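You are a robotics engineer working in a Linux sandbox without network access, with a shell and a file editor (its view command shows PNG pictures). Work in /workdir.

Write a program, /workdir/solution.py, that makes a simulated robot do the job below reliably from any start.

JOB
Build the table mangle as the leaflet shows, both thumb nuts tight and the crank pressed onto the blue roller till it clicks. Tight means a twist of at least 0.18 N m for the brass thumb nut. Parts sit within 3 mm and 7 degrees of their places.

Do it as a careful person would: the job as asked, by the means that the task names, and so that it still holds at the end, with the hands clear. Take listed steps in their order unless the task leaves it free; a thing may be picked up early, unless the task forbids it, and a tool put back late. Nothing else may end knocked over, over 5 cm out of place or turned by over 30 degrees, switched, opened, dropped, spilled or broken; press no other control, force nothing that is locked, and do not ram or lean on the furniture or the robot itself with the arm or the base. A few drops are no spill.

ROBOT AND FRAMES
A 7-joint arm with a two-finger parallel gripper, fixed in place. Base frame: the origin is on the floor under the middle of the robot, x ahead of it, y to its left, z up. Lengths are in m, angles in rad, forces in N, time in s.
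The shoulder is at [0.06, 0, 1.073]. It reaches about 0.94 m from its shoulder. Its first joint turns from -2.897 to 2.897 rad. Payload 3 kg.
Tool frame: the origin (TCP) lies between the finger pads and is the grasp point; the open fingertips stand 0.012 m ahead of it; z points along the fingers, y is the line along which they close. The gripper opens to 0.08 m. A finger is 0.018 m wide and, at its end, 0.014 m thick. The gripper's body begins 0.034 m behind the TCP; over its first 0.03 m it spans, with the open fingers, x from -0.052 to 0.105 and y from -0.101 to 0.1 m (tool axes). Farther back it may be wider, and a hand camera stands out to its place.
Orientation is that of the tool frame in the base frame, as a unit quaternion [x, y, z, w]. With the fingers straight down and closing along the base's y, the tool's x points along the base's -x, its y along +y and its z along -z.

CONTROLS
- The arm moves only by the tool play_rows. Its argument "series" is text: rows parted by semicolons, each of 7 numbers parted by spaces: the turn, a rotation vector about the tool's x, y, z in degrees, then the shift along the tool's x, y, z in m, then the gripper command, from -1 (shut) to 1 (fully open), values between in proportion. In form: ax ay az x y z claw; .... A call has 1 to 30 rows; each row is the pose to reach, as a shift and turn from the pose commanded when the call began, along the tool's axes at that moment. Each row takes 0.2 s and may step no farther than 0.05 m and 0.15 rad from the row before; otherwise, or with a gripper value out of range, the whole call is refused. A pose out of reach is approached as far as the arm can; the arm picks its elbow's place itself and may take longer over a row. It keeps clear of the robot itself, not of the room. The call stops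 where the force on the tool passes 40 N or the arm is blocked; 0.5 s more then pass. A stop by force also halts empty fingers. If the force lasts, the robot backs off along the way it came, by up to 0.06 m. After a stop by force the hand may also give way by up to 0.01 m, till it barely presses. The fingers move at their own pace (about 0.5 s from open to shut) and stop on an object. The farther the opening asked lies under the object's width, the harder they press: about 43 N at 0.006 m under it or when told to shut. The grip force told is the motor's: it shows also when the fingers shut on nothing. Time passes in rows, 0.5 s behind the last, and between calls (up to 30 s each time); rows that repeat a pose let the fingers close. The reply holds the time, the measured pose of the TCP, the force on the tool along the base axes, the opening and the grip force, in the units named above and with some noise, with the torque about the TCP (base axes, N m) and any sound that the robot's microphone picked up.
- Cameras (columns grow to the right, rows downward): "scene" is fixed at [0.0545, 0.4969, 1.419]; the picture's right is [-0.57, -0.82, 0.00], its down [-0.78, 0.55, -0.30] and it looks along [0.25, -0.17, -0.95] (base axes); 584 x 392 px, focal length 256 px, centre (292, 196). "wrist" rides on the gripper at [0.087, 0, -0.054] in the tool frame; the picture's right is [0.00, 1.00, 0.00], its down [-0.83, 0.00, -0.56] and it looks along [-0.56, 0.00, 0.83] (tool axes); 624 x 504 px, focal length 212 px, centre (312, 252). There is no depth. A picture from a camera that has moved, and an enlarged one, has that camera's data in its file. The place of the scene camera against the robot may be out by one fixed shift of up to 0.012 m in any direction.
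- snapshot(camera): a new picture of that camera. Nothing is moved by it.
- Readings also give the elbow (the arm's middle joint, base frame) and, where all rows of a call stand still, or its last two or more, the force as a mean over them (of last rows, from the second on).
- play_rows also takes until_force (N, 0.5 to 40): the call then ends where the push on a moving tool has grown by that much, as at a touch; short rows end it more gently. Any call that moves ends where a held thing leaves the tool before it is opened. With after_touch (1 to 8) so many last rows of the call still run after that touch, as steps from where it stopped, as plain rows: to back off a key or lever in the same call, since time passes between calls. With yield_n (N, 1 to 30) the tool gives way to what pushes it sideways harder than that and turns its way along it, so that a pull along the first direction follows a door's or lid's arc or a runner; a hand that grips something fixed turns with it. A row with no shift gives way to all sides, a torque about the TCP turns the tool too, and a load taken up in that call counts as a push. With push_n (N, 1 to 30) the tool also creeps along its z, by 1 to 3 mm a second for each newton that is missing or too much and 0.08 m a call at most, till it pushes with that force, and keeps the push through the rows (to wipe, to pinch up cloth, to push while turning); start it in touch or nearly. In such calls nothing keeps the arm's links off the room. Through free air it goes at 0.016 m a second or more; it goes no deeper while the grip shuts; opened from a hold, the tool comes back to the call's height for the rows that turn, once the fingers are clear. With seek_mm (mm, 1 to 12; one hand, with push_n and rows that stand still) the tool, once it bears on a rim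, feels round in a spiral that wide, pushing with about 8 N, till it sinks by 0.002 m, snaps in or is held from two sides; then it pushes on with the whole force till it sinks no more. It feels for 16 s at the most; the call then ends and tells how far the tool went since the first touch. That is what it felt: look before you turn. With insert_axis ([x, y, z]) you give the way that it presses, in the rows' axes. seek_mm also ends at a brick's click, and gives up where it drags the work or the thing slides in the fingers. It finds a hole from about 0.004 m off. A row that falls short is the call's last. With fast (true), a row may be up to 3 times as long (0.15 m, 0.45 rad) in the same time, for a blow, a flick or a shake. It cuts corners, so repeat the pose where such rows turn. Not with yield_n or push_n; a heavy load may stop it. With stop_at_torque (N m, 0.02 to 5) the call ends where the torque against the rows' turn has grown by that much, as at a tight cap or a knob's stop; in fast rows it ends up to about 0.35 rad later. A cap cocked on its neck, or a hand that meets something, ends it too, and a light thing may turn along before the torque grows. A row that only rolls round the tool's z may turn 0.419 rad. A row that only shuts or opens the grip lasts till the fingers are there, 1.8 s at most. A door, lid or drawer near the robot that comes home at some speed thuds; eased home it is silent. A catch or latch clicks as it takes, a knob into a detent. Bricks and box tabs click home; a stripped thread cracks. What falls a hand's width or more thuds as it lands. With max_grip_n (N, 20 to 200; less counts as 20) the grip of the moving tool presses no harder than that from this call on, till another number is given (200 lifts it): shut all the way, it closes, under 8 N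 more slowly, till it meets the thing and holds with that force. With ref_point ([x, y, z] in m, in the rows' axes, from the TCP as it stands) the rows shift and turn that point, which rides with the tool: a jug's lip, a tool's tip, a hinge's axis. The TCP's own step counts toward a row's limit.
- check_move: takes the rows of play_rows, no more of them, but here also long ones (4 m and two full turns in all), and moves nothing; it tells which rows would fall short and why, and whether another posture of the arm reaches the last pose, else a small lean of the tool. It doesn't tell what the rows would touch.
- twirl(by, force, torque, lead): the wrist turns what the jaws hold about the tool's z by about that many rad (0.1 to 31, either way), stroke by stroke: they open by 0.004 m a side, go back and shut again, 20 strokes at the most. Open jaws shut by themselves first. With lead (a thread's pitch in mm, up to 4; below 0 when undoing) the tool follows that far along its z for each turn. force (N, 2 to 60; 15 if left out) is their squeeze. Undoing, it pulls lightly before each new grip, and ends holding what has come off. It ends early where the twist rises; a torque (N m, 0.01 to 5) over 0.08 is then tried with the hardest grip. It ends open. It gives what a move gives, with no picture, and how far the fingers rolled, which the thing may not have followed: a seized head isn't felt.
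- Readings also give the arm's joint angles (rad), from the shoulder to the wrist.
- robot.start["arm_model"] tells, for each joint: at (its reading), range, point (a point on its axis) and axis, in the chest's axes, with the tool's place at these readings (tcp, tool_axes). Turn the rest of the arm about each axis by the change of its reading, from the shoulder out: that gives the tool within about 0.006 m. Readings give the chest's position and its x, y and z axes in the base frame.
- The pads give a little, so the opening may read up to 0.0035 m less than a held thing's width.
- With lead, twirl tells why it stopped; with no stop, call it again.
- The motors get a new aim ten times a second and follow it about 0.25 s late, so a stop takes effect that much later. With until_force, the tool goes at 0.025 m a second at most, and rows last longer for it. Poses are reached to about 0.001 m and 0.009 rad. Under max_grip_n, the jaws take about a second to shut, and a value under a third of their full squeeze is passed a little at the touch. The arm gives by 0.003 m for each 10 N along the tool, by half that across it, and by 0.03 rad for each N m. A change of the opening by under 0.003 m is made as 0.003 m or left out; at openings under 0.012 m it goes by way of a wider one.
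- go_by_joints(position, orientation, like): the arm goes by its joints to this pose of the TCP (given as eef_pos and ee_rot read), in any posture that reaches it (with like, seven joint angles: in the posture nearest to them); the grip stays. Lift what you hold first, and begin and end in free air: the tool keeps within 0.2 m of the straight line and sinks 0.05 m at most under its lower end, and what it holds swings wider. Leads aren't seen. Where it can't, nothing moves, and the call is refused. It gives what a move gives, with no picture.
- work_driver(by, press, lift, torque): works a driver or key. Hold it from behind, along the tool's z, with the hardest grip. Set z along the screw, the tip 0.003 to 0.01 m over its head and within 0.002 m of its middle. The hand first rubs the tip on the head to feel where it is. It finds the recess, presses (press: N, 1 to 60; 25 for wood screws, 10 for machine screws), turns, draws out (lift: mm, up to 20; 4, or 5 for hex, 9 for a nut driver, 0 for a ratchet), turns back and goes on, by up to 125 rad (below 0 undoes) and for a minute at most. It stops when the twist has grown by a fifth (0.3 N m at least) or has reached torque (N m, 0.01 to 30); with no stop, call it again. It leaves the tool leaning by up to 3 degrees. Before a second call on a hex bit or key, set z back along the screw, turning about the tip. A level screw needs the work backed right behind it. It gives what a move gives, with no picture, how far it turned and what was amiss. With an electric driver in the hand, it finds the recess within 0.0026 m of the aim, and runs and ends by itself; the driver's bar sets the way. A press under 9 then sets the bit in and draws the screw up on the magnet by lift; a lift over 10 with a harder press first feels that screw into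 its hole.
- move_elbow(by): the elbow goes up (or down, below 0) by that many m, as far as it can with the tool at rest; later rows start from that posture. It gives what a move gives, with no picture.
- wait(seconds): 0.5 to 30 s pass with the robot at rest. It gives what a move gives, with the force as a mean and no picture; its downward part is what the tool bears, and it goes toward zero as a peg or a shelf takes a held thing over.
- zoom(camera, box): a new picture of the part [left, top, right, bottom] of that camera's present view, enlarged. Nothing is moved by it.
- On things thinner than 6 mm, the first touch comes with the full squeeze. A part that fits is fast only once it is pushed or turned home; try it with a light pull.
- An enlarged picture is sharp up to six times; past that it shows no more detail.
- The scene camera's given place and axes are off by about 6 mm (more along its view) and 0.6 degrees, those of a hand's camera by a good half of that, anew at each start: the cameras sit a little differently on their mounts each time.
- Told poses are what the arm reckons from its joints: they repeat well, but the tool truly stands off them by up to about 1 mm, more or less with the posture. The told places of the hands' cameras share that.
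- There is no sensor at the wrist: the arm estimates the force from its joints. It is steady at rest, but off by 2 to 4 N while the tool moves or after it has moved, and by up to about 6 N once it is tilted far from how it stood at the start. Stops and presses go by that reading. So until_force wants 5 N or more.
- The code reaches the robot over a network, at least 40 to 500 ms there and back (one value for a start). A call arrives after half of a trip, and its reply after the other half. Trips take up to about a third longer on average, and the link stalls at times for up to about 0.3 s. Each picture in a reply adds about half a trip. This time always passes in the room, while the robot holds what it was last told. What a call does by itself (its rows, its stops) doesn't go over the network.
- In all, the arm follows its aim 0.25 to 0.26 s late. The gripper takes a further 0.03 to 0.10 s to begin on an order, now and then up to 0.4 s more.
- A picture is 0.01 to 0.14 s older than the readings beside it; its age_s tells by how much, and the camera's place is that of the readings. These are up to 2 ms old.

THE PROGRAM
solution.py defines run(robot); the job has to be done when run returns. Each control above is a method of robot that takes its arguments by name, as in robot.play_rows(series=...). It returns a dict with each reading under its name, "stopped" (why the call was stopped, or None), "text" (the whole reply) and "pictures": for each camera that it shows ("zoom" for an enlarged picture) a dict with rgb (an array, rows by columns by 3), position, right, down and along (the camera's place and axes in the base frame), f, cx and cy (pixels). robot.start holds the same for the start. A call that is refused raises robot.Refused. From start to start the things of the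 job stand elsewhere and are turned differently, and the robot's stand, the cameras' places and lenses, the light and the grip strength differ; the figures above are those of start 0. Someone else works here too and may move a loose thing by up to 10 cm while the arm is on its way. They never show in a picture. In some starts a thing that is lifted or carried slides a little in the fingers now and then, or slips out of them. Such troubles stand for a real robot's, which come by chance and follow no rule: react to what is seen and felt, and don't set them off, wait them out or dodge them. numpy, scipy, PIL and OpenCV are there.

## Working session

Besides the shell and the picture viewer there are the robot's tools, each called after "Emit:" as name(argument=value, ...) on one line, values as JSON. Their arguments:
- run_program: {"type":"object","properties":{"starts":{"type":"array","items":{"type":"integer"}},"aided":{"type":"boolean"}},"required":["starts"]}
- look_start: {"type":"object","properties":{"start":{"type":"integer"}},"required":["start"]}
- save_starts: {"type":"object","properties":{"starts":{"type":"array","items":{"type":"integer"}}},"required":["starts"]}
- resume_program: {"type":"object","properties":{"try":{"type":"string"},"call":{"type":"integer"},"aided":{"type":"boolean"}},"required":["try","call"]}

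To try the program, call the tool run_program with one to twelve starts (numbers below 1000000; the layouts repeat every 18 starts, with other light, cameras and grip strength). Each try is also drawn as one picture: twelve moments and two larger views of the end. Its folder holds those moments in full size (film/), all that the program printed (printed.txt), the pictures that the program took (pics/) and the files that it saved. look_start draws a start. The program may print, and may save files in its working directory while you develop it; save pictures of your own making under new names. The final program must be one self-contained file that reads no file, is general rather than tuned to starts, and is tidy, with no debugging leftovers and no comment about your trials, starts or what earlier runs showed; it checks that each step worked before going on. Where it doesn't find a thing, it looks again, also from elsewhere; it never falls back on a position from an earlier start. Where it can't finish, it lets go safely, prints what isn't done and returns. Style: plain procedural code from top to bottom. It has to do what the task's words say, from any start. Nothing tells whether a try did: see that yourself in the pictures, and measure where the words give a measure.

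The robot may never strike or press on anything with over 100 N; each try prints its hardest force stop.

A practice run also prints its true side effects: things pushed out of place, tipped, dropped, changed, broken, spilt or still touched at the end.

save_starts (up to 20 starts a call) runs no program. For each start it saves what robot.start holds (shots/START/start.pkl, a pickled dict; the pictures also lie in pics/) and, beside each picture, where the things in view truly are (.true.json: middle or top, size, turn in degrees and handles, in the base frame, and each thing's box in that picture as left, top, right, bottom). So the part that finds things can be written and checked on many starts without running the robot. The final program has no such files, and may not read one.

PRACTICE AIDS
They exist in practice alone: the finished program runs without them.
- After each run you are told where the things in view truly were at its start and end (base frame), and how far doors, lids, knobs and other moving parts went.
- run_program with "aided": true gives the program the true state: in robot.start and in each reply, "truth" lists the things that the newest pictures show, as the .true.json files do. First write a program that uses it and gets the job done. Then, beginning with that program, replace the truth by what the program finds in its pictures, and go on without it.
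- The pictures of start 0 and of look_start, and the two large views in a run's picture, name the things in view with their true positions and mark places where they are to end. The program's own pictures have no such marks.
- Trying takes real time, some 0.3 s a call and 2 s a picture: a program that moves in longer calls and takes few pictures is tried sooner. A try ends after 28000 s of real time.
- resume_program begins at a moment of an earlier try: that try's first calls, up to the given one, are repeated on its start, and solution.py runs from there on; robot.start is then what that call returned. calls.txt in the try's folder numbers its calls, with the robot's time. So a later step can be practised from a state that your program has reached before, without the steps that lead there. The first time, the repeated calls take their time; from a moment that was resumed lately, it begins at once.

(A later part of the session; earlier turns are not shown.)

```bash
cd /workdir && cat src/00_head.py src/10_geom.py src/15_parts.py src/20_kin.py src/30_move.py
```

```text
"""Builds the table mangle step by step, as its leaflet shows."""

from functools import cache
from itertools import chain, islice, product
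from types import SimpleNamespace

import cv2
import numpy as np
from scipy.cluster.vq import kmeans2
from scipy.ndimage import median_filter
from scipy.optimize import least_squares
from scipy.spatial import ConvexHull
from scipy.spatial.transform import Rotation

state = SimpleNamespace()


class Trouble(Exception):
    """A step did not go as it should."""


class Part:
    """A part of the mangle and its pose."""

    def __init__(self, name, T):
        self.name, self.T = name, T

# ---------------------------------------------------------------- poses

X, Y, Z = np.eye(3)
MM = 0.001


def unit(v):
    return v / (np.linalg.norm(v, axis=-1, keepdims=True) + 1e-12)


def pose(p=(0, 0, 0), R=np.eye(3)):
    T = np.eye(4)
    T[:3, :3], T[:3, 3] = R, p
    return T


def shift(x=0, y=0, z=0):
    """A translation given in millimetres."""
    return pose(np.array([x, y, z]) * MM)


def turn(axis, degrees):
    return pose(R=Rotation.from_rotvec(unit(np.asarray(axis, float)) * np.radians(degrees)).as_matrix())


def inv(T):
    return pose(-T[:3, :3].T @ T[:3, 3], T[:3, :3].T)


def apply(T, points):
    return np.asarray(points) @ T[:3, :3].T + T[:3, 3]


def rotvec(R):
    return Rotation.from_matrix(R[:3, :3]).as_rotvec()


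def nudge(T, d):
    """T shifted by d[:3] and turned about its own origin by d[3:], both along the base axes."""
    return pose(T[:3, 3] + d[:3], Rotation.from_rotvec(d[3:]).as_matrix() @ T[:3, :3])


def gap(A, B):
    """The nudge that takes B to A."""
    return np.r_[A[:3, 3] - B[:3, 3], rotvec(A[:3, :3] @ B[:3, :3].T)]


def distance(A, B):
    """How far two poses lie apart, in millimetres and degrees."""
    d = gap(A, B)
    return np.linalg.norm(d[:3]) / MM, np.degrees(np.linalg.norm(d[3:]))


def raised(T, mm):
    return shift(z=mm) @ T


def heading(v):
    return np.degrees(np.arctan2(v[1], v[0]))


def tilt_of(v):
    """Degrees between a direction and straight up."""
    return np.degrees(np.arccos(np.clip(unit(v)[2], -1, 1)))


# ---------------------------------------------------------------- shapes: unions of convex solids, given in millimetres

def box(xs, ys, zs):
    return np.array([(x, y, z) for x in xs for y in ys for z in zs], float)


def prism(axis, span, outline):
    """An outline in the two other coordinates, drawn out along an axis."""
    return np.array([np.insert(np.array(p, float), axis, s) for s in span for p in outline])


def lathe(axis, centre, profile, sides=36, phase=0.0):
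    """A profile of (place along the axis, radius) turned about an axis through centre."""
    a = phase + np.arange(sides) * 2 * np.pi / sides
    ring = np.c_[np.cos(a), np.sin(a)]
    return np.vstack([np.insert(centre + r * ring, axis, s, axis=1) for s, r in profile])


def both(solid, mirror):
    return [solid, solid * mirror]


def hull_of(points):
    """The planes of a convex solid, and its edges with the normals on their two sides."""
    hull = ConvexHull(points)
    eq = hull.equations
    planes = eq[np.unique(np.round(eq / [1, 1, 1, MM], 3) + 0.0, axis=0, return_index=True)[1]]
    edges = []
    for i, corners in enumerate(hull.simplices):
        for k, j in enumerate(hull.neighbors[i]):
            if j > i and eq[i, :3] @ eq[j, :3] < 0.9999:
                edges.append((*points[np.delete(corners, k)], eq[i, :3], eq[j, :3]))
    return planes, edges


def depth_in(shape, points):
    """Per point, how deep it lies in the shape; below zero it lies outside."""
    planes = shape["planes"]
    return -np.maximum.reduceat(points @ planes[:, :3].T + planes[:, 3], shape["first"], axis=1).min(1)


def make_shape(solids, step, holes=()):
    """Solids and hole rims (centre, normal, radius) as planes, and as points sampled along the edges."""
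    solids = [s * MM for s in solids]
    hulls = [hull_of(s) for s in solids]
    shape = {"solids": solids, "corners": np.vstack(solids), "planes": np.vstack([h[0] for h in hulls]),
             "first": np.cumsum([0] + [len(h[0]) for h in hulls[:-1]])}
    rows, owed = [], 0.5
    for a, b, n1, n2 in [e for h in hulls for e in h[1]]:
        owed += np.linalg.norm(b - a) / (step * MM)
        count = int(owed)
        owed -= count
        rows += [np.r_[a + (b - a) * (k + 0.5) / count, unit(b - a), n1, n2] for k in range(count)]
    p, along, n1, n2 = np.array(rows).reshape(-1, 4, 3).transpose(1, 0, 2)
    cos = (n1 * n2).sum(1, keepdims=True)
    out1, out2 = unit(n1 - cos * n2), unit(n2 - cos * n1)
    beyond1, beyond2, outside = (depth_in(shape, p + 0.3 * MM * d) > 0
                                 for d in (out1 - 0.1 * n2, out2 - 0.1 * n1, unit(n1 + n2)))
    real = (~beyond1 & ~beyond2 & ~outside) | (outside & (beyond1 ^ beyond2))
    rows = np.array(rows)[real]
    sharp = (cos[:, 0] < 0.85)[real]
    for centre, normal, radius in holes:
        u = unit(np.cross(normal, [0.3, 0.5, 0.8]))
        a = np.linspace(0, 2 * np.pi, max(12, int(2 * np.pi * radius / step)), endpoint=False)[:, None]
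        spoke = np.cos(a) * u + np.sin(a) * np.cross(normal, u)
        face = np.tile(normal, (len(a), 2))
        rows = np.vstack([rows, np.hstack([(centre + radius * spoke) * MM, np.cross(normal, spoke), face])])
        sharp = np.r_[sharp, np.ones(len(a), bool)]
    span = np.array([shape["corners"].min(0), shape["corners"].max(0)])
    shape.update(p=rows[:, :3], along=rows[:, 3:6], n1=rows[:, 6:9], n2=rows[:, 9:], sharp=sharp, span=span,
                 box=box(*span.T), skin=np.vstack([rows[::max(1, int(3 / step)), :3], shape["corners"]]))
    return shape


def filling_of(shape):
    """A few hundred points spread through a shape."""
    points = np.random.default_rng(0).uniform(*shape["span"], (4000, 3))
    return points[depth_in(shape, points) > 0.7 * MM][:400]


def trimmed(shape, keep):
    """The shape with only those edge points for which keep(x, y, z, direction) holds."""
    kept = keep(*shape["p"].T / MM, np.abs(shape["along"]).argmax(1))
    return {**shape, **{key: shape[key][kept] for key in ("p", "along", "n1", "n2", "sharp")}}


def hidden_by(shape, points, eye, grow=-0.05 * MM):
    """Per point, whether the shape stands between it and the eye (all in the shape's frame)."""
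    planes = shape["planes"]
    start = points @ planes[:, :3].T + (planes[:, 3] - grow)
    rate = (planes[:, :3] @ eye + planes[:, 3] - grow) - start
    t = -start / np.where(np.abs(rate) < 1e-12, 1e-12, rate)
    enter = np.maximum.reduceat(np.where(rate < 0, t, 0), shape["first"], axis=1)
    leave = np.minimum.reduceat(np.where(rate >= 0, t, 1), shape["first"], axis=1)
    return (np.maximum(enter, 0) < np.minimum(leave, 1)).any(1)


def hidden(points, eye, screens):
    """Per point, whether any of the screens, given as (shape, pose), stands between it and the eye."""
    behind = [hidden_by(shape, apply(inv(T), points), apply(inv(T), eye), 0.3 * MM) for shape, T in screens]
    return np.any([np.zeros(len(points), bool), *behind], axis=0)


def seen_edges(shape, T, eye, screens=()):
    """Which edge points show from the eye; screens are other (shape, pose) that may stand in the way."""
    local = apply(inv(T), eye)
    ray = local - shape["p"]
    front1, front2 = (ray * shape["n1"]).sum(1) > 0, (ray * shape["n2"]).sum(1) > 0
    index = np.flatnonzero(np.where(shape["sharp"], front1 | front2, front1 ^ front2))
    index = index[~hidden_by(shape, shape["p"][index], local)]
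    return index[~hidden(apply(T, shape["p"][index]), eye, screens)]

# ---------------------------------------------------------------- the mangle's parts and the hand, in millimetres
# The frame's x runs along the rollers toward the crank, its y away from the feed shelf, its z up from the work board.

FLIP_X, FLIP_Y, HALF_TURN = np.array([-1, 1, 1]), np.array([1, -1, 1]), np.array([-1, -1, 1])
ENDS = -1, 1
UPRIGHT_X = 100
STUD_Y = 20
STUD_TOP = 158
POST_TOP = 134
BASE_SPAN = np.array([(-118, 118), (-68, 50)])
BASE_HEIGHT = 12


def frame_solids():
    base = np.vstack([box(*BASE_SPAN, (0, 10.5)), box(*BASE_SPAN + [1.5, -1.5], (BASE_HEIGHT,))])
    post = prism(0, (94.1, 105.9), [(7.45, 30), (27.9, 30), (27.9, 110), (12.1, 110), (7.45, 104.5)])
    half = [box((94.1, 105.9), (-27.9, 27.9), (12, 30)), *both(post, FLIP_Y),
            *both(box((94.1, 105.9), (12.1, 27.9), (110, POST_TOP)), FLIP_Y),
            lathe(2, (UPRIGHT_X, -STUD_Y), [(POST_TOP, 2.95), (STUD_TOP - 1, 2.95), (STUD_TOP, 2)], 20),
            box((-60, 60), (29.3, 33), (12, 16.2))]
    pins = both(lathe(2, (65, -52), [(12, 3.95), (28.5, 3.95), (29.5, 3)], 20), FLIP_X)
    return [base] + half + [s * HALF_TURN for s in half] + pins


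def holder_solids():
    """The pegs and chocks on the work board."""
    pegs = [lathe(2, at, [(0, r), (16, r)], 8, np.pi / 8) for *at, r in (
        (-230, -62.5, 4.8), (-170, -62.5, 4.8), (-325, -222.5, 4.3), (-195, -222.5, 4.3), (270, -182.5, 5.4))]
    chocks = [box((x - 2.6, x + 2.6), (-144.5, -120.5), (0, 4)) for x in (-361.3, -338.7, -301.3, -278.7)]
    cradles = [box((x - 6.5, x + 6.5), (y - 22, y + 22), (0, 8)) for x in (255, 375) for y in (-62, 13)]
    return pegs + chocks + cradles + [box((324, 334), (-195, -170), (0, 16))]


def bearing_solids():
    flange = prism(1, (-13.9, 13.9), [(6.9, 14), (11.5, 14), (11.5, 0), (8.3, 0), (6.9, 1.5)])
    return both(flange, FLIP_X) + [box((-6.9, 6.9), (-6.95, 6.95), (0, 14))]


def roller_solids(right_end):
    return [lathe(0, (0, 0), [(-85.4, 17), (-83.4, 19), (83.4, 19), (85.4, 17)]),
            lathe(0, (0, 0), [(-116, 6.2), (-115.3, 6.9), (right_end - 0.7, 6.9), (right_end, 6.2)], 24)]


def gutter_shape():
    """The gutter's long walls mirror the board, so of these only the foot and the outline of the rim count,
    and the lower edges only from below."""
    side = prism(0, (-92, 92), [(24.2, 4.3), (27.9, 4.3), (27.9, 14), (24.8, 14)])
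    end = prism(1, (-27.9, 27.9), [(88.3, 4.3), (92, 4.3), (92, 14), (89.9, 14)])
    shape = make_shape([box((-92, 92), (-27.9, 27.9), (0, 4.3)), *both(side, FLIP_Y), *both(end, FLIP_X)], 3)
    x, _, z = np.abs(shape["p"].T) / MM
    shape["sharp"] = (z < 8) | (x > 91.5)
    shape["n1"][(z < 1) & (x < 91.5)] = shape["n2"][(z < 1) & (x < 91.5)] = -Z
    return trimmed(shape, lambda x, y, z, axis: axis < 2)


def hand_solids(opening):
    y = opening / 2
    tip = [(s * (4.1 + 4.7 * np.cos(a)), 7.3 + 4.7 * np.sin(a)) for s in (1, -1) for a in np.radians(range(0, 91, 18))]
    outline = [(-8.8, -5.7), (8.8, -5.7)] + tip
    knee = prism(0, (-10.5, 10.5), [(y + 8, -5.7), (y + 15, -5.7), (y + 26, -22), (y + 26, -34), (y + 11, -34)])
    pads = both(prism(1, (y, y + 9.4), outline), FLIP_Y)
    return pads, both(prism(1, (y, y + 14.3), outline), FLIP_Y) + both(knee, FLIP_Y)


FRAME = make_shape(frame_solids(), 3)
ROUGH_FRAME = make_shape(frame_solids(), 14)
HOLDERS = make_shape(holder_solids(), 3)
BOARD_SPAN = np.array([(-410, 470), (-282.5, 57.5)])
BOARD_HEIGHT = 9
BOARD = make_shape([box(*BOARD_SPAN, (-BOARD_HEIGHT, 0))], 8)
TABLE = make_shape([box((-900, 900), (-330, 600), (-60, -BOARD_HEIGHT))], 20)
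WALLS = [make_shape([box(xs, (-1200, 600), (-60, 900))], 300) for xs in ((-660, -560), (580, 680))]
BASKETS = make_shape([box((350, 620), (125, 400), (-9, 90)), box((-580, -340), (165, 460), (-9, 50))], 20)
LEAFLET = make_shape([prism(0, (-210, 210), [(0, 0), (140, 265), (143, 263), (4, 0)])], 8)
LEAFLET_STAND = make_shape([prism(0, (-214, 214), [(-4, 0), (138, 269), (194, 269), (194, 0)])], 20)
PALM = make_shape([
    np.vstack([box((-19.5, 19.5), (-96, 96), (-34,)), box((-21, 21), (-103, 103), (-42, -110)),
               box((-32, 32), (-15, 15), (-95, -110))]),
    box((-52, -31), (-17, 17), (-85, -48)),
    prism(1, (-14, 14), [(100, -50), (117, -72), (95, -88), (77, -66)]),
    prism(1, (-5, 5), [(85, -70), (90, -82), (30, -108), (25, -96)]),
    lathe(2, (0, 0), [(-108, 46), (-260, 46)], 10),
    box((-66, 0), (-95, 0), (-145, -110)), box((-10, 10), (40, 110), (-132, -90))], 5)
BODY = make_shape([PALM["solids"][0] / MM], 20)
CAMERA = pose([0.0864, 0, -0.0537], Rotation.from_matrix(
    [[0, -0.8268, -0.5624], [1, 0, 0], [0, -0.5624, 0.8268]]).as_matrix())

SHAPES = {
    "gutter": gutter_shape(),
    "brass bearing": make_shape(bearing_solids() + both(prism(0, (-6.7, 6.7), [(2, 14), (6.9, 14), (6.9, 15.8)]),
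                                                        FLIP_Y), 1.2),
    "plain roller": make_shape(roller_solids(116), 2.5),
    "blue roller": make_shape(roller_solids(124.4) + [lathe(0, (0, 0), [(124.4, 5.4), (138.4, 5.4), (139.4, 4.4)], 24)],
                              2.5),
    "black bearing": trimmed(make_shape(bearing_solids() + [lathe(2, (0, 0), [(14, 4.5), (22.8, 4.5), (24, 3.3)], 24)],
                                        1.2), lambda x, y, z, axis: (z > 0.1) | (np.abs(x) > 6.9)),
    "spring": make_shape([lathe(2, (0, 0), [(0, 7.6), (1.2, 8.5), (22.8, 8.5), (24, 7.6)], 24)], 1.2,
                         [((0, 0, 24), Z, 6.2), ((0, 0, 0), -Z, 6.2)]),
    "top bar": make_shape([box((-112, 112), (-29, 29), (0, 7.8)),
                           prism(1, (-6.7, 6.7), [(-60, 7.8), (60, 7.8), (40, 25.9), (-40, 25.9)])], 2.5,
                          [((s * UPRIGHT_X, -s * STUD_Y, z), n, 3.7) for s in (1, -1) for z, n in ((7.8, Z), (0, -Z))]),
    "thumb nut": make_shape([lathe(2, (0, 0), [(5, 13), (16, 13)], 12), lathe(2, (0, 0), [(0, 8), (5, 8)], 24)], 1.2,
                            [((0, 0, 16), Z, 3.25), ((0, 0, 0), -Z, 3.25)]),
    "feed shelf": make_shape([box((-84.9, 84.9), (-21.9, 21.9), (49.8, 55.9)),
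                              *both(lathe(2, (65, 0), [(0, 8), (49.8, 8)], 24), FLIP_X)], 2.5),
    "crank": make_shape([lathe(0, (0, 0), [(0, 11), (16, 11)], 24),
                         prism(0, (16, 21.8), [(-10.5, -10.6), (-10.5, 10.6), (67, -7.9), (67, 7.9)]),
                         lathe(0, (58, 0), [(21.8, 6), (32, 9.1), (58, 9.5), (64, 6)], 24)], 1.5,
                        [((0, 0, 0), -X, 5.7)]),
}
for part_shape in SHAPES.values():
    part_shape["filling"] = filling_of(part_shape)
COIL_OUTLINE = make_shape([lathe(2, (0, 0), [(-0.4, 7), (1.8, 9), (22.2, 9), (24.4, 7)], 24)], 1.2)
COIL_OUTLINE["sharp"][:] = False
TOP_COIL = make_shape([lathe(2, (0, 0), [(20, 7), (21, 8.5)])], 0.7)

# ---------------------------------------------------------------- the arm's kinematics

def arm_chain(q):
    """Tool poses, joint axes and points on them in the base frame, for rows of joint angles."""
    q = np.atleast_2d(q)
    arm = state.arm
    R, p = np.tile(np.eye(3), (len(q), 1, 1)), np.tile(arm["chest"], (len(q), 1))
    axes, points = [], []
    for j in range(7):
        axes.append(R @ arm["axis"][j])
        points.append(R @ arm["point"][j] + p)
        K = np.cross(np.eye(3), unit(arm["axis"][j]))
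        a = (q[:, j] - arm["at"][j])[:, None, None]
        R = R @ (np.eye(3) + np.sin(a) * K + (1 - np.cos(a)) * (K @ K))
        p = points[-1] - R @ arm["point"][j]
    T = np.tile(np.eye(4), (len(q), 1, 1))
    T[:, :3, :3], T[:, :3, 3] = R @ arm["tool_axes"].T, R @ arm["tcp"] + p
    return T, np.stack(axes, 1), np.stack(points, 1)


def solve_joints(goals, seeds, rounds=25, elbow=0.0):
    """Joint angles near the seeds for tool poses; also how far (rad) they stay from the joints' limits, which is
    below zero for a pose out of reach. The third joint moves as freely as elbow says."""
    goals = np.reshape(goals, (-1, 4, 4))
    q = np.array(np.broadcast_to(seeds, (len(goals), 7)), float)
    freedom = np.array([1, 1, elbow, 1, 1, 1, 1])[:, None]
    for _ in range(rounds):
        T, axes, points = arm_chain(q)
        spin = Rotation.from_matrix(goals[:, :3, :3] @ T[:, :3, :3].transpose(0, 2, 1)).as_rotvec()
        miss = np.c_[goals[:, :3, 3] - T[:, :3, 3], 0.3 * spin]
        J = np.concatenate([np.cross(axes, T[:, None, :3, 3] - points), 0.3 * axes], 2) * freedom
        step = np.linalg.solve(J @ J.transpose(0, 2, 1) + 2e-4 * np.eye(7), J @ miss[..., None])[..., 0]
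        q += step * np.minimum(1, 0.5 / (np.abs(step).max(1, keepdims=True) + 1e-9))
        q[:, 3] = np.maximum(q[:, 3], 0.5)
    return q, np.where(np.linalg.norm(miss, axis=1) < 2 * MM, 1, -1)


def joint_margin(q):
    low, high = state.arm["range"].T
    return np.minimum(np.minimum(q - low, high - q).min(-1), q[..., 3] - 0.55)


def elbow_up(goals, wrist_roll=0):
    """Joint angles with the elbow up for tool poses, and their margins to the limits."""
    goals = np.reshape(goals, (-1, 4, 4))
    wrist = goals[:, :3, 3] - 0.2 * goals[:, :3, 2] - state.shoulder
    seeds = np.tile([0, 0.4, 0, 2.0, wrist_roll, 0.75, 0], (len(goals), 1))
    seeds[:, 0] = np.arctan2(wrist[:, 1], wrist[:, 0])
    seeds[:, 6] = seeds[:, 0] - np.arctan2(-goals[:, 0, 1], goals[:, 1, 1]) - wrist_roll
    q, reached = solve_joints(goals, seeds)
    middle = state.arm["range"][6].mean()
    q[:, 6] = (q[:, 6] - middle + np.pi) % (2 * np.pi) + middle - np.pi
    return q, np.minimum(reached, joint_margin(q))


def reach_margins(goals):
    """The margins for tool poses; where the tool leans far, the wrist may be rolled over to either side."""
    goals = np.reshape(goals, (-1, 4, 4))
    q, margins = elbow_up(goals)
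    for roll in (-2, 2) if (goals[:, 2, 2] > -0.6).any() else ():
        margins = np.maximum(margins, elbow_up(goals, roll)[1])
    return q, margins


def track(path, q, enough=-np.inf):
    """Follows tool poses with the least motion of the joints, while the margin is enough; gives the last angles
    and the least margin."""
    least = 1
    for goal in path:
        (q,), (reached,) = solve_joints(goal, q, 4, 1)
        least = min(least, reached, joint_margin(q))
        if least <= enough:
            break
    return q, least


def follows(path, q, margin):
    return track(path, q, margin)[1] > margin

# ---------------------------------------------------------------- moving

FULL_OPENING = 80


def note(reply):
    """Keeps the readings of a reply."""
    state.reply = reply
    state.tool = pose(reply["eef_pos"], Rotation.from_quat(reply["ee_rot"]).as_matrix())
    state.joints = np.array(reply["joint angles"])
    state.width = reply["grip_width"] / MM
    state.force = np.array(reply["ft_force"])
    state.heard += reply["text"].partition("heard:")[2].partition("\n")[0]
    return reply


def line(A, B, step, degrees=7.5):
    """Poses from A (left out) to B, at most step millimetres and so many degrees apart."""
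    mm, angle = distance(A, B)
    count = int(np.ceil(max(mm / step, angle / degrees) - 1e-3))
    return [nudge(A, gap(B, A) * k / count) for k in range(1, count + 1)]


def series(path):
    claw = np.clip(2 * state.opening / FULL_OPENING - 1, -1, 1)
    rows = [inv(state.aim) @ T for T in path]
    return ";".join(" ".join("%.5f" % v for v in (*np.degrees(rotvec(T)), *T[:3, 3], claw)) for T in rows)


def check_hold(reply):
    if state.held and (state.width < min(3, state.held.width / 4) or "left the tool" in reply["text"]):
        state.slipped, state.held = Part(state.held.name, state.tool @ state.held.T), None
        raise Trouble("the %s has slipped out of the fingers" % state.slipped.name)


def play(path, **options):
    """Runs the tool through the poses and tells whether it got to the end."""
    for first in range(0, len(path), 22):
        part = path[first:first + 22]
        reply = note(state.robot.play_rows(series=series(part), **options))
        short = "out of reach" in reply["text"]
        state.aim = state.tool if reply["stopped"] or short or "push_n" in options else part[-1]
        check_hold(reply)
        if reply["stopped"] or short:
            return False
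    return True


def move(*goals, step=45):
    """Goes through free air in straight lines."""
    path = []
    for goal in goals:
        path += line(path[-1] if path else state.aim, goal, step)
    follow(path)


def follow(path):
    if not play(path + path[-1:]):
        raise Trouble("a move was cut short: %s" % (state.reply["stopped"] or "out of reach"))
    mm, degrees = distance(state.tool, state.aim)
    if mm > 2 or degrees > 0.8:
        state.aim = state.tool


def ease_to(goal):
    """Brings the tool's reading right to a place close by, making up for the arm's friction."""
    for _ in range(4):
        miss = (goal - state.tool)[:3, 3]
        if np.linalg.norm(miss) > 0.25 * MM:
            move(pose(miss) @ state.aim)


def set_opening(mm, **options):
    state.opening = mm
    play([state.aim], **options)


def at_height(T, z):
    return pose([T[0, 3], T[1, 3], z], T[:3, :3])


def crossings(start, goal):
    """The two straight ways between two poses, turning about the vertical one way and the other; the shorter first."""
    spin = (heading(goal[:, 1]) - heading(start[:, 1]) + 180) % 360 - 180
    for spin in spin, spin - np.copysign(360, spin):
        unspun = goal @ pose(R=goal[:3, :3].T) @ turn(Z, -spin) @ pose(R=goal[:3, :3])
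        mm, degrees = distance(start, unspun)
        count = int(np.ceil(max(mm / 45, np.hypot(spin, degrees) / 7.8, 1)))
        steps = [(nudge(start, gap(unspun, start) * t), t * spin) for t in np.arange(1, count + 1) / count]
        yield [nudge(T, np.r_[0, 0, 0, 0, 0, np.radians(angle)]) for T, angle in steps]


def wrenched():
    """Whether the hand is turned out of its pose, as by a long part that has caught with its end."""
    return distance(state.tool, state.aim)[1] > 1.15


def creep(goal, way, force, stride):
    """Goes slowly along a way to a pose till the push grows by so much, making up for the arm's own errors
    after each stride. Gives the millimetres that were left."""
    total = (goal - state.aim)[:3, 3] @ way / MM
    stops = [total, *np.linspace(total - min(5, total), 0, 1 + int(np.ceil((total - 5) / stride)))]
    if stride > total:
        stops = [total, 0]
    bias = np.zeros(3)
    for first, last in zip(stops, stops[1:]):
        start, end = (pose(-way * back * MM) @ goal for back in (first, last))
        if not play(line(pose(bias) @ start, pose(bias) @ end, 4), until_force=force):
            state.aim = pose(bias + way * ((state.tool - start)[:3, 3] @ way)) @ start
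            break
        if wrenched():
            break
        miss = (end - state.tool)[:3, 3]
        bias = np.clip(bias + 0.6 * (miss - way * (miss @ way)), -2 * MM, 2 * MM)
    left = (goal - state.tool)[:3, 3] @ way / MM
    log('feel %.1f left %.1f F' % (total, left), state.force.round(1), state.reply['stopped'] and state.reply['stopped'][:40], g6(inv(state.frame) @ state.tool, inv(state.frame) @ goal))  # dev
    return left


def feel(goal, way, force, stride=12):
    """Creeps to a pose. The force reading wavers, so a stop on the way counts only where it comes again."""
    left = np.inf
    for _ in range(3):
        before, left = left, creep(goal, way, force, stride)
        if left < 2 or before - left < 1.5 or wrenched():
            break
    return left
```

```bash
cd /workdir && cat src/40_see.py src/45_frame.py src/55_room.py
```

```text
# ---------------------------------------------------------------- pictures, and fitting shapes to their edges

WRIST_SIZE = np.array([624, 504])


@cache
def hand_shapes(opening):
    pads, fingers = hand_solids(opening)
    return make_shape(pads, 0.8), make_shape(fingers, 2.5)


def as_view(picture):
    """A picture with its camera's pose; for the hand's camera that is set right by the measured mount."""
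    axes = Rotation.from_matrix(np.c_[picture["right"], picture["down"], picture["along"]]).as_matrix()
    told = pose(picture["position"], axes)
    tool = told @ inv(CAMERA)
    pads, fingers = hand_shapes(round(state.width, 1))
    return SimpleNamespace(rgb=picture["rgb"], soft=cv2.GaussianBlur(picture["rgb"].astype(np.float32), (0, 0), 0.8),
                           told=told, camera=told @ state.mount, tool=tool, f=picture["f"], pads=pads,
                           centre=np.array([picture["cx"], picture["cy"]]), screens=[(fingers, tool), (BODY, tool)])


def project(view, points):
    Q = apply(inv(view.camera), points)
    return Q[..., :2] / np.maximum(Q[..., 2:], 0.01) * view.f + view.centre


def rays_to_height(view, pixels, z):
    """Where the pixels' rays meet the level z."""
    flat = (np.asarray(pixels) - view.centre) / view.f
    ray = np.concatenate([flat, np.ones_like(flat[..., :1])], -1) @ view.camera[:3, :3].T
    return view.camera[:3, 3] + ray * (z - view.camera[2, 3]) / np.minimum(ray[..., 2:], -0.02)


def sample(image, pixels):
    at = (pixels - 0.5).astype(np.float32)
    return cv2.remap(image, at[..., 0], at[..., 1], cv2.INTER_LINEAR, borderMode=cv2.BORDER_REPLICATE)


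def inside(view, pixels, border=4):
    return ((pixels > border) & (pixels < np.array(view.rgb.shape[1::-1]) - border)).all(-1)


def photo(points, margin=8):
    """A picture of the hand's camera, enlarged so that it just holds the points and a margin in millimetres."""
    Q = apply(inv(state.tool @ CAMERA @ state.mount), np.reshape(points, (-1, 3)))
    scale = state.focal / np.maximum(Q[:, 2:], 0.03)
    pixels = Q[:, :2] * scale + WRIST_SIZE / 2
    low = np.clip((pixels - margin * MM * scale).min(0), 0, WRIST_SIZE)
    high = np.clip((pixels + margin * MM * scale).max(0), 0, WRIST_SIZE)
    half = WRIST_SIZE / 2 * np.clip(((high - low) / WRIST_SIZE).max(), 1 / 6, 0.95)
    middle = np.clip((low + high) / 2, half, WRIST_SIZE - half)
    reply = state.robot.zoom(camera="wrist", box=[int(round(v)) for v in (*(middle - half), *(middle + half))])
    return as_view(reply["pictures"]["zoom"])


def edge_points(shape, T, view, screens):
    """The shape's edge points that show: in the camera's frame, in pixels, and their normals in the picture."""
    index = seen_edges(shape, T, view.camera[:3, 3], screens)
    to_camera = inv(view.camera) @ T
    Q = apply(to_camera, shape["p"][index])
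    flat = Q[:, :2] / np.maximum(Q[:, 2:], 0.01)
    along = shape["along"][index] @ to_camera[:3, :3].T
    normal = unit(along[:, :2] - flat * along[:, 2:])[:, ::-1] * [-1, 1]
    pixels = flat * view.f + view.centre
    keep = inside(view, pixels) & (Q[:, 2] > 0.02)
    return Q[keep], pixels[keep], normal[keep]


def nearest_edges(view, pixels, normal, reach):
    """How many pixels along its normal each point lies from a picture edge, and that edge's contrast."""
    steps = np.arange(-reach - 2, reach + 3)
    across = pixels[:, None] + steps[None, :, None] * normal[:, None]
    sideways = normal[:, None, ::-1] * [-1, 1]
    profile = sum(sample(view.soft, across + k * sideways) for k in (-2, 0, 2)) / 3
    slope = np.linalg.norm(profile[:, 2:] - profile[:, :-2], axis=2) / 2
    before, here, after = slope[:, :-2], slope[:, 1:-1], slope[:, 2:]
    contrast = ((here >= before) & (here > after)) * here / (profile[:, 2:-2].mean(2) + 25)
    best = (np.minimum(contrast, 0.15) * np.exp(-0.5 * (steps[2:-2] / (0.6 * reach)) ** 2)).argmax(1)
    pick = np.arange(len(best)), best
    between = 0.5 * (before - after)[pick] / np.minimum((before - 2 * here + after)[pick], -1e-6)
    return steps[2:-2][best] + np.clip(between, -0.5, 0.5), contrast[pick]


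def trust(mm, degrees, axes=np.eye(3)):
    """The weight of a belief about a pose that holds to so many millimetres and degrees along the axes."""
    spread = np.r_[np.broadcast_to(mm, 3) * MM, np.radians(np.broadcast_to(degrees, 3))]
    both_axes = np.kron(np.eye(2), axes[:3, :3])
    return both_axes @ np.diag(spread ** -2.0) @ both_axes.T


def fit(shape, T, views, belief, reaches=(3, 2, 1.5, 1, 0.7, 0.5), screens=(), anchor=None):
    """Draws a shape onto the edges in the views, searching so many millimetres round it in turn.
    Gives the pose, the share of the shape's edge points that lie on a picture edge, and the pose's weight."""
    anchor = T if anchor is None else anchor
    for reach_mm in reaches:
        H, b, hits = np.zeros((6, 6)), np.zeros(6), [np.zeros(5)]
        for view in views:
            Q, pixels, normal = edge_points(shape, T, view, [*view.screens, *screens])
            if len(Q) < 5:
                continue
            per_mm = view.f * MM / np.median(Q[:, 2])
            reach = max(3, int(reach_mm * per_mm))
            offset, contrast = nearest_edges(view, pixels, normal, reach)
            rate = np.c_[normal, -(normal * Q[:, :2]).sum(1) / Q[:, 2]] * (view.f / Q[:, 2:]) @ view.camera[:3, :3].T
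            J = np.c_[rate, np.cross(apply(view.camera, Q) - T[:3, 3], rate)]
            weight = np.clip((contrast - 0.01) / 0.04, 0, 1) / (1 + (offset / (0.4 * reach)) ** 2) / 4
            H += J.T @ (J * weight[:, None])
            b += J.T @ (weight * offset)
            hits.append(np.clip((contrast - 0.015) / 0.03, 0, 1) * (np.abs(offset) < max(1.3, 0.4 * per_mm)))
        T = nudge(T, np.linalg.solve(H + belief, b + belief @ gap(anchor, T)))
    return T, np.concatenate(hits).mean(), H


def best_fit(shape, guesses, views, belief, reaches, screens=()):
    return max((fit(shape, T, views, belief, reaches, screens) for T in guesses), key=lambda result: result[1])


def silhouette(view, shape, T):
    mask = np.zeros(view.rgb.shape[:2], np.uint8)
    for solid in shape["solids"]:
        pixels = np.clip(project(view, apply(T, solid)) - 0.5, -4000, 4000)
        cv2.fillConvexPoly(mask, cv2.convexHull(np.int32(pixels * 8)), 1, shift=3)
    return mask


def edge_maps(view, shrink):
    """For eight directions of an edge's normal, how surely one lies at each pixel of the shrunk picture."""
    small = cv2.resize(view.rgb.astype(np.float32), None, fx=1 / shrink, fy=1 / shrink, interpolation=cv2.INTER_AREA)
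    small = cv2.GaussianBlur(small, (0, 0), 0.8)
    down, right = np.gradient(small, axis=(0, 1))
    a = np.arange(8)[:, None, None, None] * np.pi / 8
    slope = np.linalg.norm(np.cos(a) * right + np.sin(a) * down, axis=3)
    return np.clip((slope / (small.mean(2) + 25) - 0.02) / 0.08, 0, 1) * (slope / (slope.max(0) + 1e-6)) ** 6


def search(shape, guesses, view, cell, window, keep, tint=None):
    """Slides each guess over the picture, in steps of cell and by up to window millimetres; gives the best few as
    (score, pose). With a tint, the pixels of the right colour, the shape's first solid has to lie on those."""
    middle, body = shape["corners"].mean(0), shape["solids"][0]
    core = 0.3 * body.mean(0) + 0.7 * body[::1 + len(body) // 12]
    if not guesses:
        return []
    per_mm = view.f * MM / np.median([apply(inv(view.camera) @ T, middle)[2] for T in guesses[::7]])
    shrink = max(1, cell * per_mm)
    reach = int(window * per_mm / shrink) + 1
    maps = edge_maps(view, shrink)
    tint = np.ones_like(maps[0]) if tint is None else cv2.resize(np.float32(tint), maps.shape[:0:-1])
    maps = np.pad([*maps, tint], ((0, 0), (reach + 1,) * 2, (reach + 1,) * 2)).astype(np.float32)
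    slides = np.mgrid[-reach:reach + 1, -reach:reach + 1].reshape(2, -1).T

    def slid(layers, pixels):
        column, row = (pixels / shrink).astype(int).T + reach + 1
        at = np.ravel_multi_index((layers, row, column), maps.shape, mode="clip")
        return maps.take(at[:, None] + slides @ [1, maps.shape[2]], mode="clip").mean(0)

    found = []
    for T in guesses:
        _, pixels, normal = edge_points(shape, T, view, ())
        if len(pixels) < 20:
            continue
        some = np.linspace(0, len(pixels) - 1, min(len(pixels), 90)).astype(int)
        direction = np.round(np.arctan2(normal[some, 1], normal[some, 0]) * 8 / np.pi).astype(int) % 8
        scores = slid(direction, pixels[some]) * (0.2 + 0.8 * slid(8, project(view, apply(T, core))))
        centre = apply(T, middle)
        moved = rays_to_height(view, project(view, centre) + slides[scores.argmax()] * shrink, centre[2])
        found.append((scores.max(), pose(moved - centre) @ T))
    return sorted(found, key=lambda item: -item[0])[:keep]

# ---------------------------------------------------------------- finding the frame and measuring the camera's mount

def red_patches(view, size):
    """The pixels that have the frame's red all round them."""
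    r, g, b = np.moveaxis(view.soft + 8, -1, 0)
    red = (r > 1.55 * g) & (np.abs(g - b) < 0.3 * (r - g))
    return cv2.erode(red.astype(np.uint8), np.ones((size, size), np.uint8)) > 0


def bench_heading(pictures):
    """In which direction from the shoulder the red parts lie, going by the first pictures."""
    points = [state.tool[:3, 3]]
    for view in map(as_view, pictures.values()):
        pixels = np.argwhere(red_patches(view, 3))[:, ::-1]
        points += list(rays_to_height(view, pixels, state.shoulder[2] - 0.32))
    return np.mean(np.percentile([heading(point - state.shoulder) for point in points], (2, 70)))


def frame_guesses(view):
    """Poses that the frame may have, going by the largest red patches in a view from well above it."""
    rows, columns = np.nonzero(red_patches(view, 13))
    cells, counts = np.unique(np.c_[columns, rows] // 36, axis=0, return_counts=True)
    seeds = (cells[np.argsort(-counts)[:8]] + 0.5) * 36
    return [pose(rays_to_height(view, seed, view.camera[2, 3] - depth)) @ turn(Z, yaw)
            for seed in seeds for depth in (0.41, 0.45, 0.49) for yaw in range(0, 360, 8)]


def adjust_mount(frame_fits, pad_fits):
    """Sets the camera's mount and the frame's pose so that all the fits, each a (view, pose, weight), agree."""
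    terms = []
    for fits, doubt in (frame_fits, trust(0.5, 0.08)), (pad_fits, trust(0.1, 0.5)):
        for view, T, H in fits:
            weight = np.linalg.inv(np.linalg.inv(H + trust(50, 20)) + np.linalg.inv(doubt))
            terms.append((view, inv(view.camera) @ T, np.linalg.cholesky(weight).T, fits is pad_fits))

    def misses(d):
        mount, frame = nudge(np.eye(4), d[:6]), nudge(state.frame, d[6:])
        rows = [root @ gap(view.told @ mount @ seen, view.tool if pads else frame) for view, seen, root, pads in terms]
        return np.concatenate(rows + [np.sqrt(trust(4, 0.5)) @ d[:6], frame[:2, 2] / np.radians(0.02)])

    d = least_squares(misses, np.zeros(12), x_scale=MM).x
    state.mount, state.frame = nudge(np.eye(4), d[:6]), nudge(state.frame, d[6:])
    return misses(d)


def calibrate(frame_views, pad_views):
    """Measures the mount from views of the frame and of the finger pads; gives the worst share of edges found."""
    frame_fits, pad_fits = [], []
    for wide in True, True, True, False, False:
        shares = []
        for fits, views in (frame_fits, frame_views), (pad_fits, pad_views):
            fits.clear()
            for view in views:
                view.camera = view.told @ state.mount
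                if views is frame_views:
                    shape, middle, offsets = FRAME, state.frame, box((-4, 4), (-4, 4), (0,))
                    belief, reaches = trust(10, 2), (8, 6, 4, 3, 2, 1.5, 1)[0 if wide else 4:]
                else:
                    view.screens = []
                    shape, middle, offsets = view.pads, view.tool, box((-3, 3), (-2, 0, 2), range(-8, 9, 2))
                    belief, reaches = trust(3, 0.5), (2, 1.5, 1, 0.7, 0.5, 0.3)[0 if wide else 3:]
                guesses = [middle] + [middle @ shift(*offset) for offset in offsets if wide]
                T, share, H = best_fit(shape, guesses, [view], belief, reaches)
                fits.append((view, T, H))
                shares.append(share)
            misses = adjust_mount(frame_fits, pad_fits)
        log('calibrated', np.round(shares, 2), 'chi %.0f' % (misses ** 2).sum(), g6(state.mount, np.eye(4))) if not wide else None  # dev
    return min(shares)

# ---------------------------------------------------------------- room for the hand, and ways through it

AMPLE = 30


def clearance(shape, T, other, place):
    """Millimetres between two shapes (a little less near corners), up to AMPLE; below zero they overlap."""
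    least = AMPLE
    to_other = inv(place) @ T
    for moved, fixed, between in (shape, other, to_other), (other, shape, inv(to_other)):
        low, high = fixed["span"] + [[-AMPLE * MM], [AMPLE * MM]]
        corners = apply(between, moved["box"])
        if (corners.min(0) > high).any() or (corners.max(0) < low).any():
            return AMPLE
        points = apply(between, moved["skin"])
        points = points[((points > low) & (points < high)).all(1)]
        if len(points):
            least = min(least, -depth_in(fixed, points).max() / MM)
    return least


def ground():
    """The board, the table, the walls at its ends and what stands behind the board."""
    return [(shape, state.board) for shape in (BOARD, TABLE, BASKETS, *WALLS)] + state.leaflet


def placed(parts):
    return [(SHAPES[part.name], part.T) for part in parts]


def standing(but=None):
    """The parts, the frame and the board's holders, as (shape, pose)."""
    return placed(part for part in state.built + state.loose if part is not but) + [
        (FRAME, state.frame), (HOLDERS, state.board)]


def least_room(shape, T, things):
    return min([AMPLE] + [clearance(shape, T, *thing) for thing in things])


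def hand_room(tool, opening, but=None):
    """The hand's least clearance from all but one part. The fingers may come close to the ground,
    and their own clearance counts double, as their place is well known."""
    return min(least_room(PALM, tool, ground() + standing(but)),
               2 * least_room(hand_shapes(round(opening))[1], tool, standing(but)))


def room_above(tool):
    """The palm's least clearance on its way down to a pose from high above."""
    return min(least_room(PALM, raised(tool, mm), ground() + standing()) for mm in range(25, 150, 25))


def free_room(tool):
    """The least clearance of the hand and of what it holds."""
    things = ground() + standing()
    moving = [(PALM, tool), (hand_shapes(round(max(state.width, state.opening)))[1], tool)]
    if state.held:
        moving.append((SHAPES[state.held.name], tool @ state.held.T))
    return min(least_room(shape, T, things) for shape, T in moving)


def in_reach(*tools):
    return reach_margins(tools)[1].min() > 0.08


def arm_follows(path):
    return follows(path, state.joints, min(0.04, joint_margin(state.joints) - 0.02))


def raise_elbow():
    """The elbow drifts aside as the arm goes to and fro; this brings it up again."""
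    upright, margin = elbow_up(state.tool)
    sunk = np.diff(arm_chain([state.joints, upright[0]])[2][:, 3, 2])[0]
    if sunk > 0.012 and margin[0] > 0.1 and abs(state.joints[4]) < 1.5:
        note(state.robot.move_elbow(by=float(sunk)))
        log('elbow %.3f' % sunk, state.joints, g6(state.tool, state.aim))  # dev


def glide(goal):
    """Goes straight to a pose, well above everything."""
    for path in crossings(state.aim, goal):
        if arm_follows(path):
            return follow(path)
    raise Trouble("the arm cannot get to a pose")


def keeps_clear(start, path, room):
    return all(free_room(T) >= room for A, B in zip([start] + path, path) for T in line(A, B, 20, 8))


def way_to(goal, then=()):
    """The lowest way to a pose that keeps clear of everything: up, across and down, or straight where it is near.
    It has to leave the arm in a posture in which it can then go on through some further poses."""
    onward = [T for A, B in zip([goal, *then], then) for T in line(A, B, 15)]
    at_start, at_goal, aloft = (min(18, min(map(free_room, poses)) - 1.5)
                                for poses in ([state.aim], [goal], [raised(state.aim, 300), raised(goal, 300)]))
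    mm, degrees = distance(state.aim, goal)
    straight = line(state.aim, goal, 15)
    if mm < 90 and degrees < 20 and arm_follows(straight + onward):
        if keeps_clear(state.aim, straight, min(at_start, at_goal)):
            return straight
    lowest = max(state.aim[2, 3], goal[2, 3])
    for z in lowest, *np.arange(lowest + 0.02, max(lowest + 0.07, state.board[2, 3] + 0.36), 0.02):
        start, end = at_height(state.aim, z), at_height(goal, z)
        up, down = line(state.aim, start, 30), line(end, goal, 25)
        for across in crossings(start, end):
            if arm_follows(up + across + down + onward):
                if not keeps_clear(start, across, aloft):
                    break
                free = keeps_clear(state.aim, up, min(at_start, 1.5)) and keeps_clear(end, down, min(at_goal, 4))
                return up + across + down if free else None
    return None


def easy_poses(near):
    """Upright poses of the tool, in the direction of a pose from the shoulder, at which the arm has much play."""
    out = pose(state.shoulder) @ turn(Z, heading(near[:3, 3] - state.shoulder))
    return [at_height(out @ shift(mm), state.board[2, 3] + height * MM) @ pointing_down(yaw)
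            for height, mm in ((130, 450), (220, 500), (290, 440)) for yaw in (180, 90, -90)]


def stepping_stones(goal):
    """The easy poses from which the arm gets to a pose."""
    stones = easy_poses(goal)
    for easy, joints in zip(stones, elbow_up(stones)[0]):
        end = at_height(goal, max(easy[2, 3], goal[2, 3]))
        room = min(18, least_room(PALM, end, ground()) - 1.5)
        if any(follows(across + line(end, goal, 25), joints, 0.1)
               and all(least_room(PALM, T, ground()) > room for T in across) for across in crossings(easy, end)):
            yield easy


def approachable(tool):
    """Whether the hand can come down to a pose; where it leans far, the arm may have no way into that posture."""
    return room_above(tool) > 6 and (tilt_of(-tool[:3, 2]) < 20 or next(stepping_stones(tool), None) is not None)


def swing_over(goal):
    """Goes by the joints to a pose over the goal, in the posture that suits it best; tells whether there was room."""
    least = min(25, free_room(state.aim) - 1.5)
    for height, roll in product((290, 230, 170, 110), (0, -2, 2)):
        over = at_height(goal, max(goal[2, 3], state.board[2, 3] + height * MM))
        (joints,), (margin,) = elbow_up(goal, roll)
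        joints, on_the_way = track(line(goal, over, 25), joints)
        swing = arm_chain(np.linspace(state.joints, joints, 30))[0]
        if min(margin, on_the_way) > 0.06 and all(free_room(T) > least for T in swing[1:]):
            reply = note(state.robot.go_by_joints(position=over[:3, 3].tolist(), like=joints.tolist(),
                                                  orientation=Rotation.from_matrix(over[:3, :3]).as_quat().tolist()))
            log('SWING', joints, state.joints, g6(state.tool, over))  # dev
            state.aim = state.tool
            check_hold(reply)
            return True
    return False


def way_out():
    """A short way out of a corner: to where the joints have more play and the hand more room and height."""
    upright = Rotation.align_vectors([-Z], [state.aim[:3, 2]])[0].as_rotvec()
    room, best, most = min(8, free_room(state.aim) - 1.5), [], -np.inf
    for x, y, z, share, yaw in product((-35, 0, 35), (-35, 0, 35), (0, 15, 40), (0, 0.4), (-0.45, 0, 0.45)):
        path = line(state.aim, nudge(state.aim, np.r_[x * MM, y * MM, z * MM, share * upright + yaw * Z]), 15)
        joints, least = track(path, state.joints)
        if path and least > min(0.03, joint_margin(state.joints) - 0.02):
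            gain = 100 * min(joint_margin(joints), 0.4) + min(free_room(path[-1]), 25) + z / 5
            if gain > most and keeps_clear(state.aim, path, room):
                best, most = path, gain
    log('WAY OUT', len(best), most)  # dev
    return best


def travel(goal, then=()):
    """Goes to a pose; where the arm cannot get there at once, by way of an easier one or by its joints."""
    tried = []
    for attempt in range(8):
        if free_room(state.aim) > 6:
            raise_elbow()
        if (way := way_to(goal, then)) is not None:
            return follow(way)
        tried.append(state.aim)
        log('DETOUR', state.joints, on_board(state.aim[:3, 3]), on_board(goal[:3, 3]), free_room(goal)); checkpoint()  # dev
        if attempt % 2 == 0 or not swing_over(goal):
            stones = chain(stepping_stones(goal), easy_poses(state.aim))
            ways = (way_to(easy) for easy in stones
                    if free_room(easy) > 18 and all(max(distance(easy, T)) > 5 for T in tried))
            follow(next((way for way in ways if way), None) or way_out())
    raise Trouble("no clear way was found")


def carry_to(goal, then):
    """Carries the held part low over the board till it is in front of its place, and lifts it only there."""
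    front = pose(state.frame[:3, 1] * (-130 * MM - apply(inv(state.frame), goal[:3, 3])[1])) @ goal
    low = at_height(front, state.aim[2, 3] + 10 * MM)
    if goal[2, 3] > low[2, 3] + 60 * MM and distance(low, state.aim)[0] > 80 and free_room(low) > 20:
        follow(way_to(low, [front, goal, *then]) or [])
    travel(goal, then)


def draw_back():
    """Leaves a tight place by the way that the hand came in."""
    if state.way_back is not None:
        (way, start), state.way_back = state.way_back, None
        move(pose(way * max(0, (start - state.aim)[:3, 3] @ way)) @ state.aim, step=10)


def back_out(mm):
    """Draws the open hand back along its fingers."""
    state.way_back = -state.aim[:3, 2], state.aim @ shift(z=-mm)
    draw_back()
```

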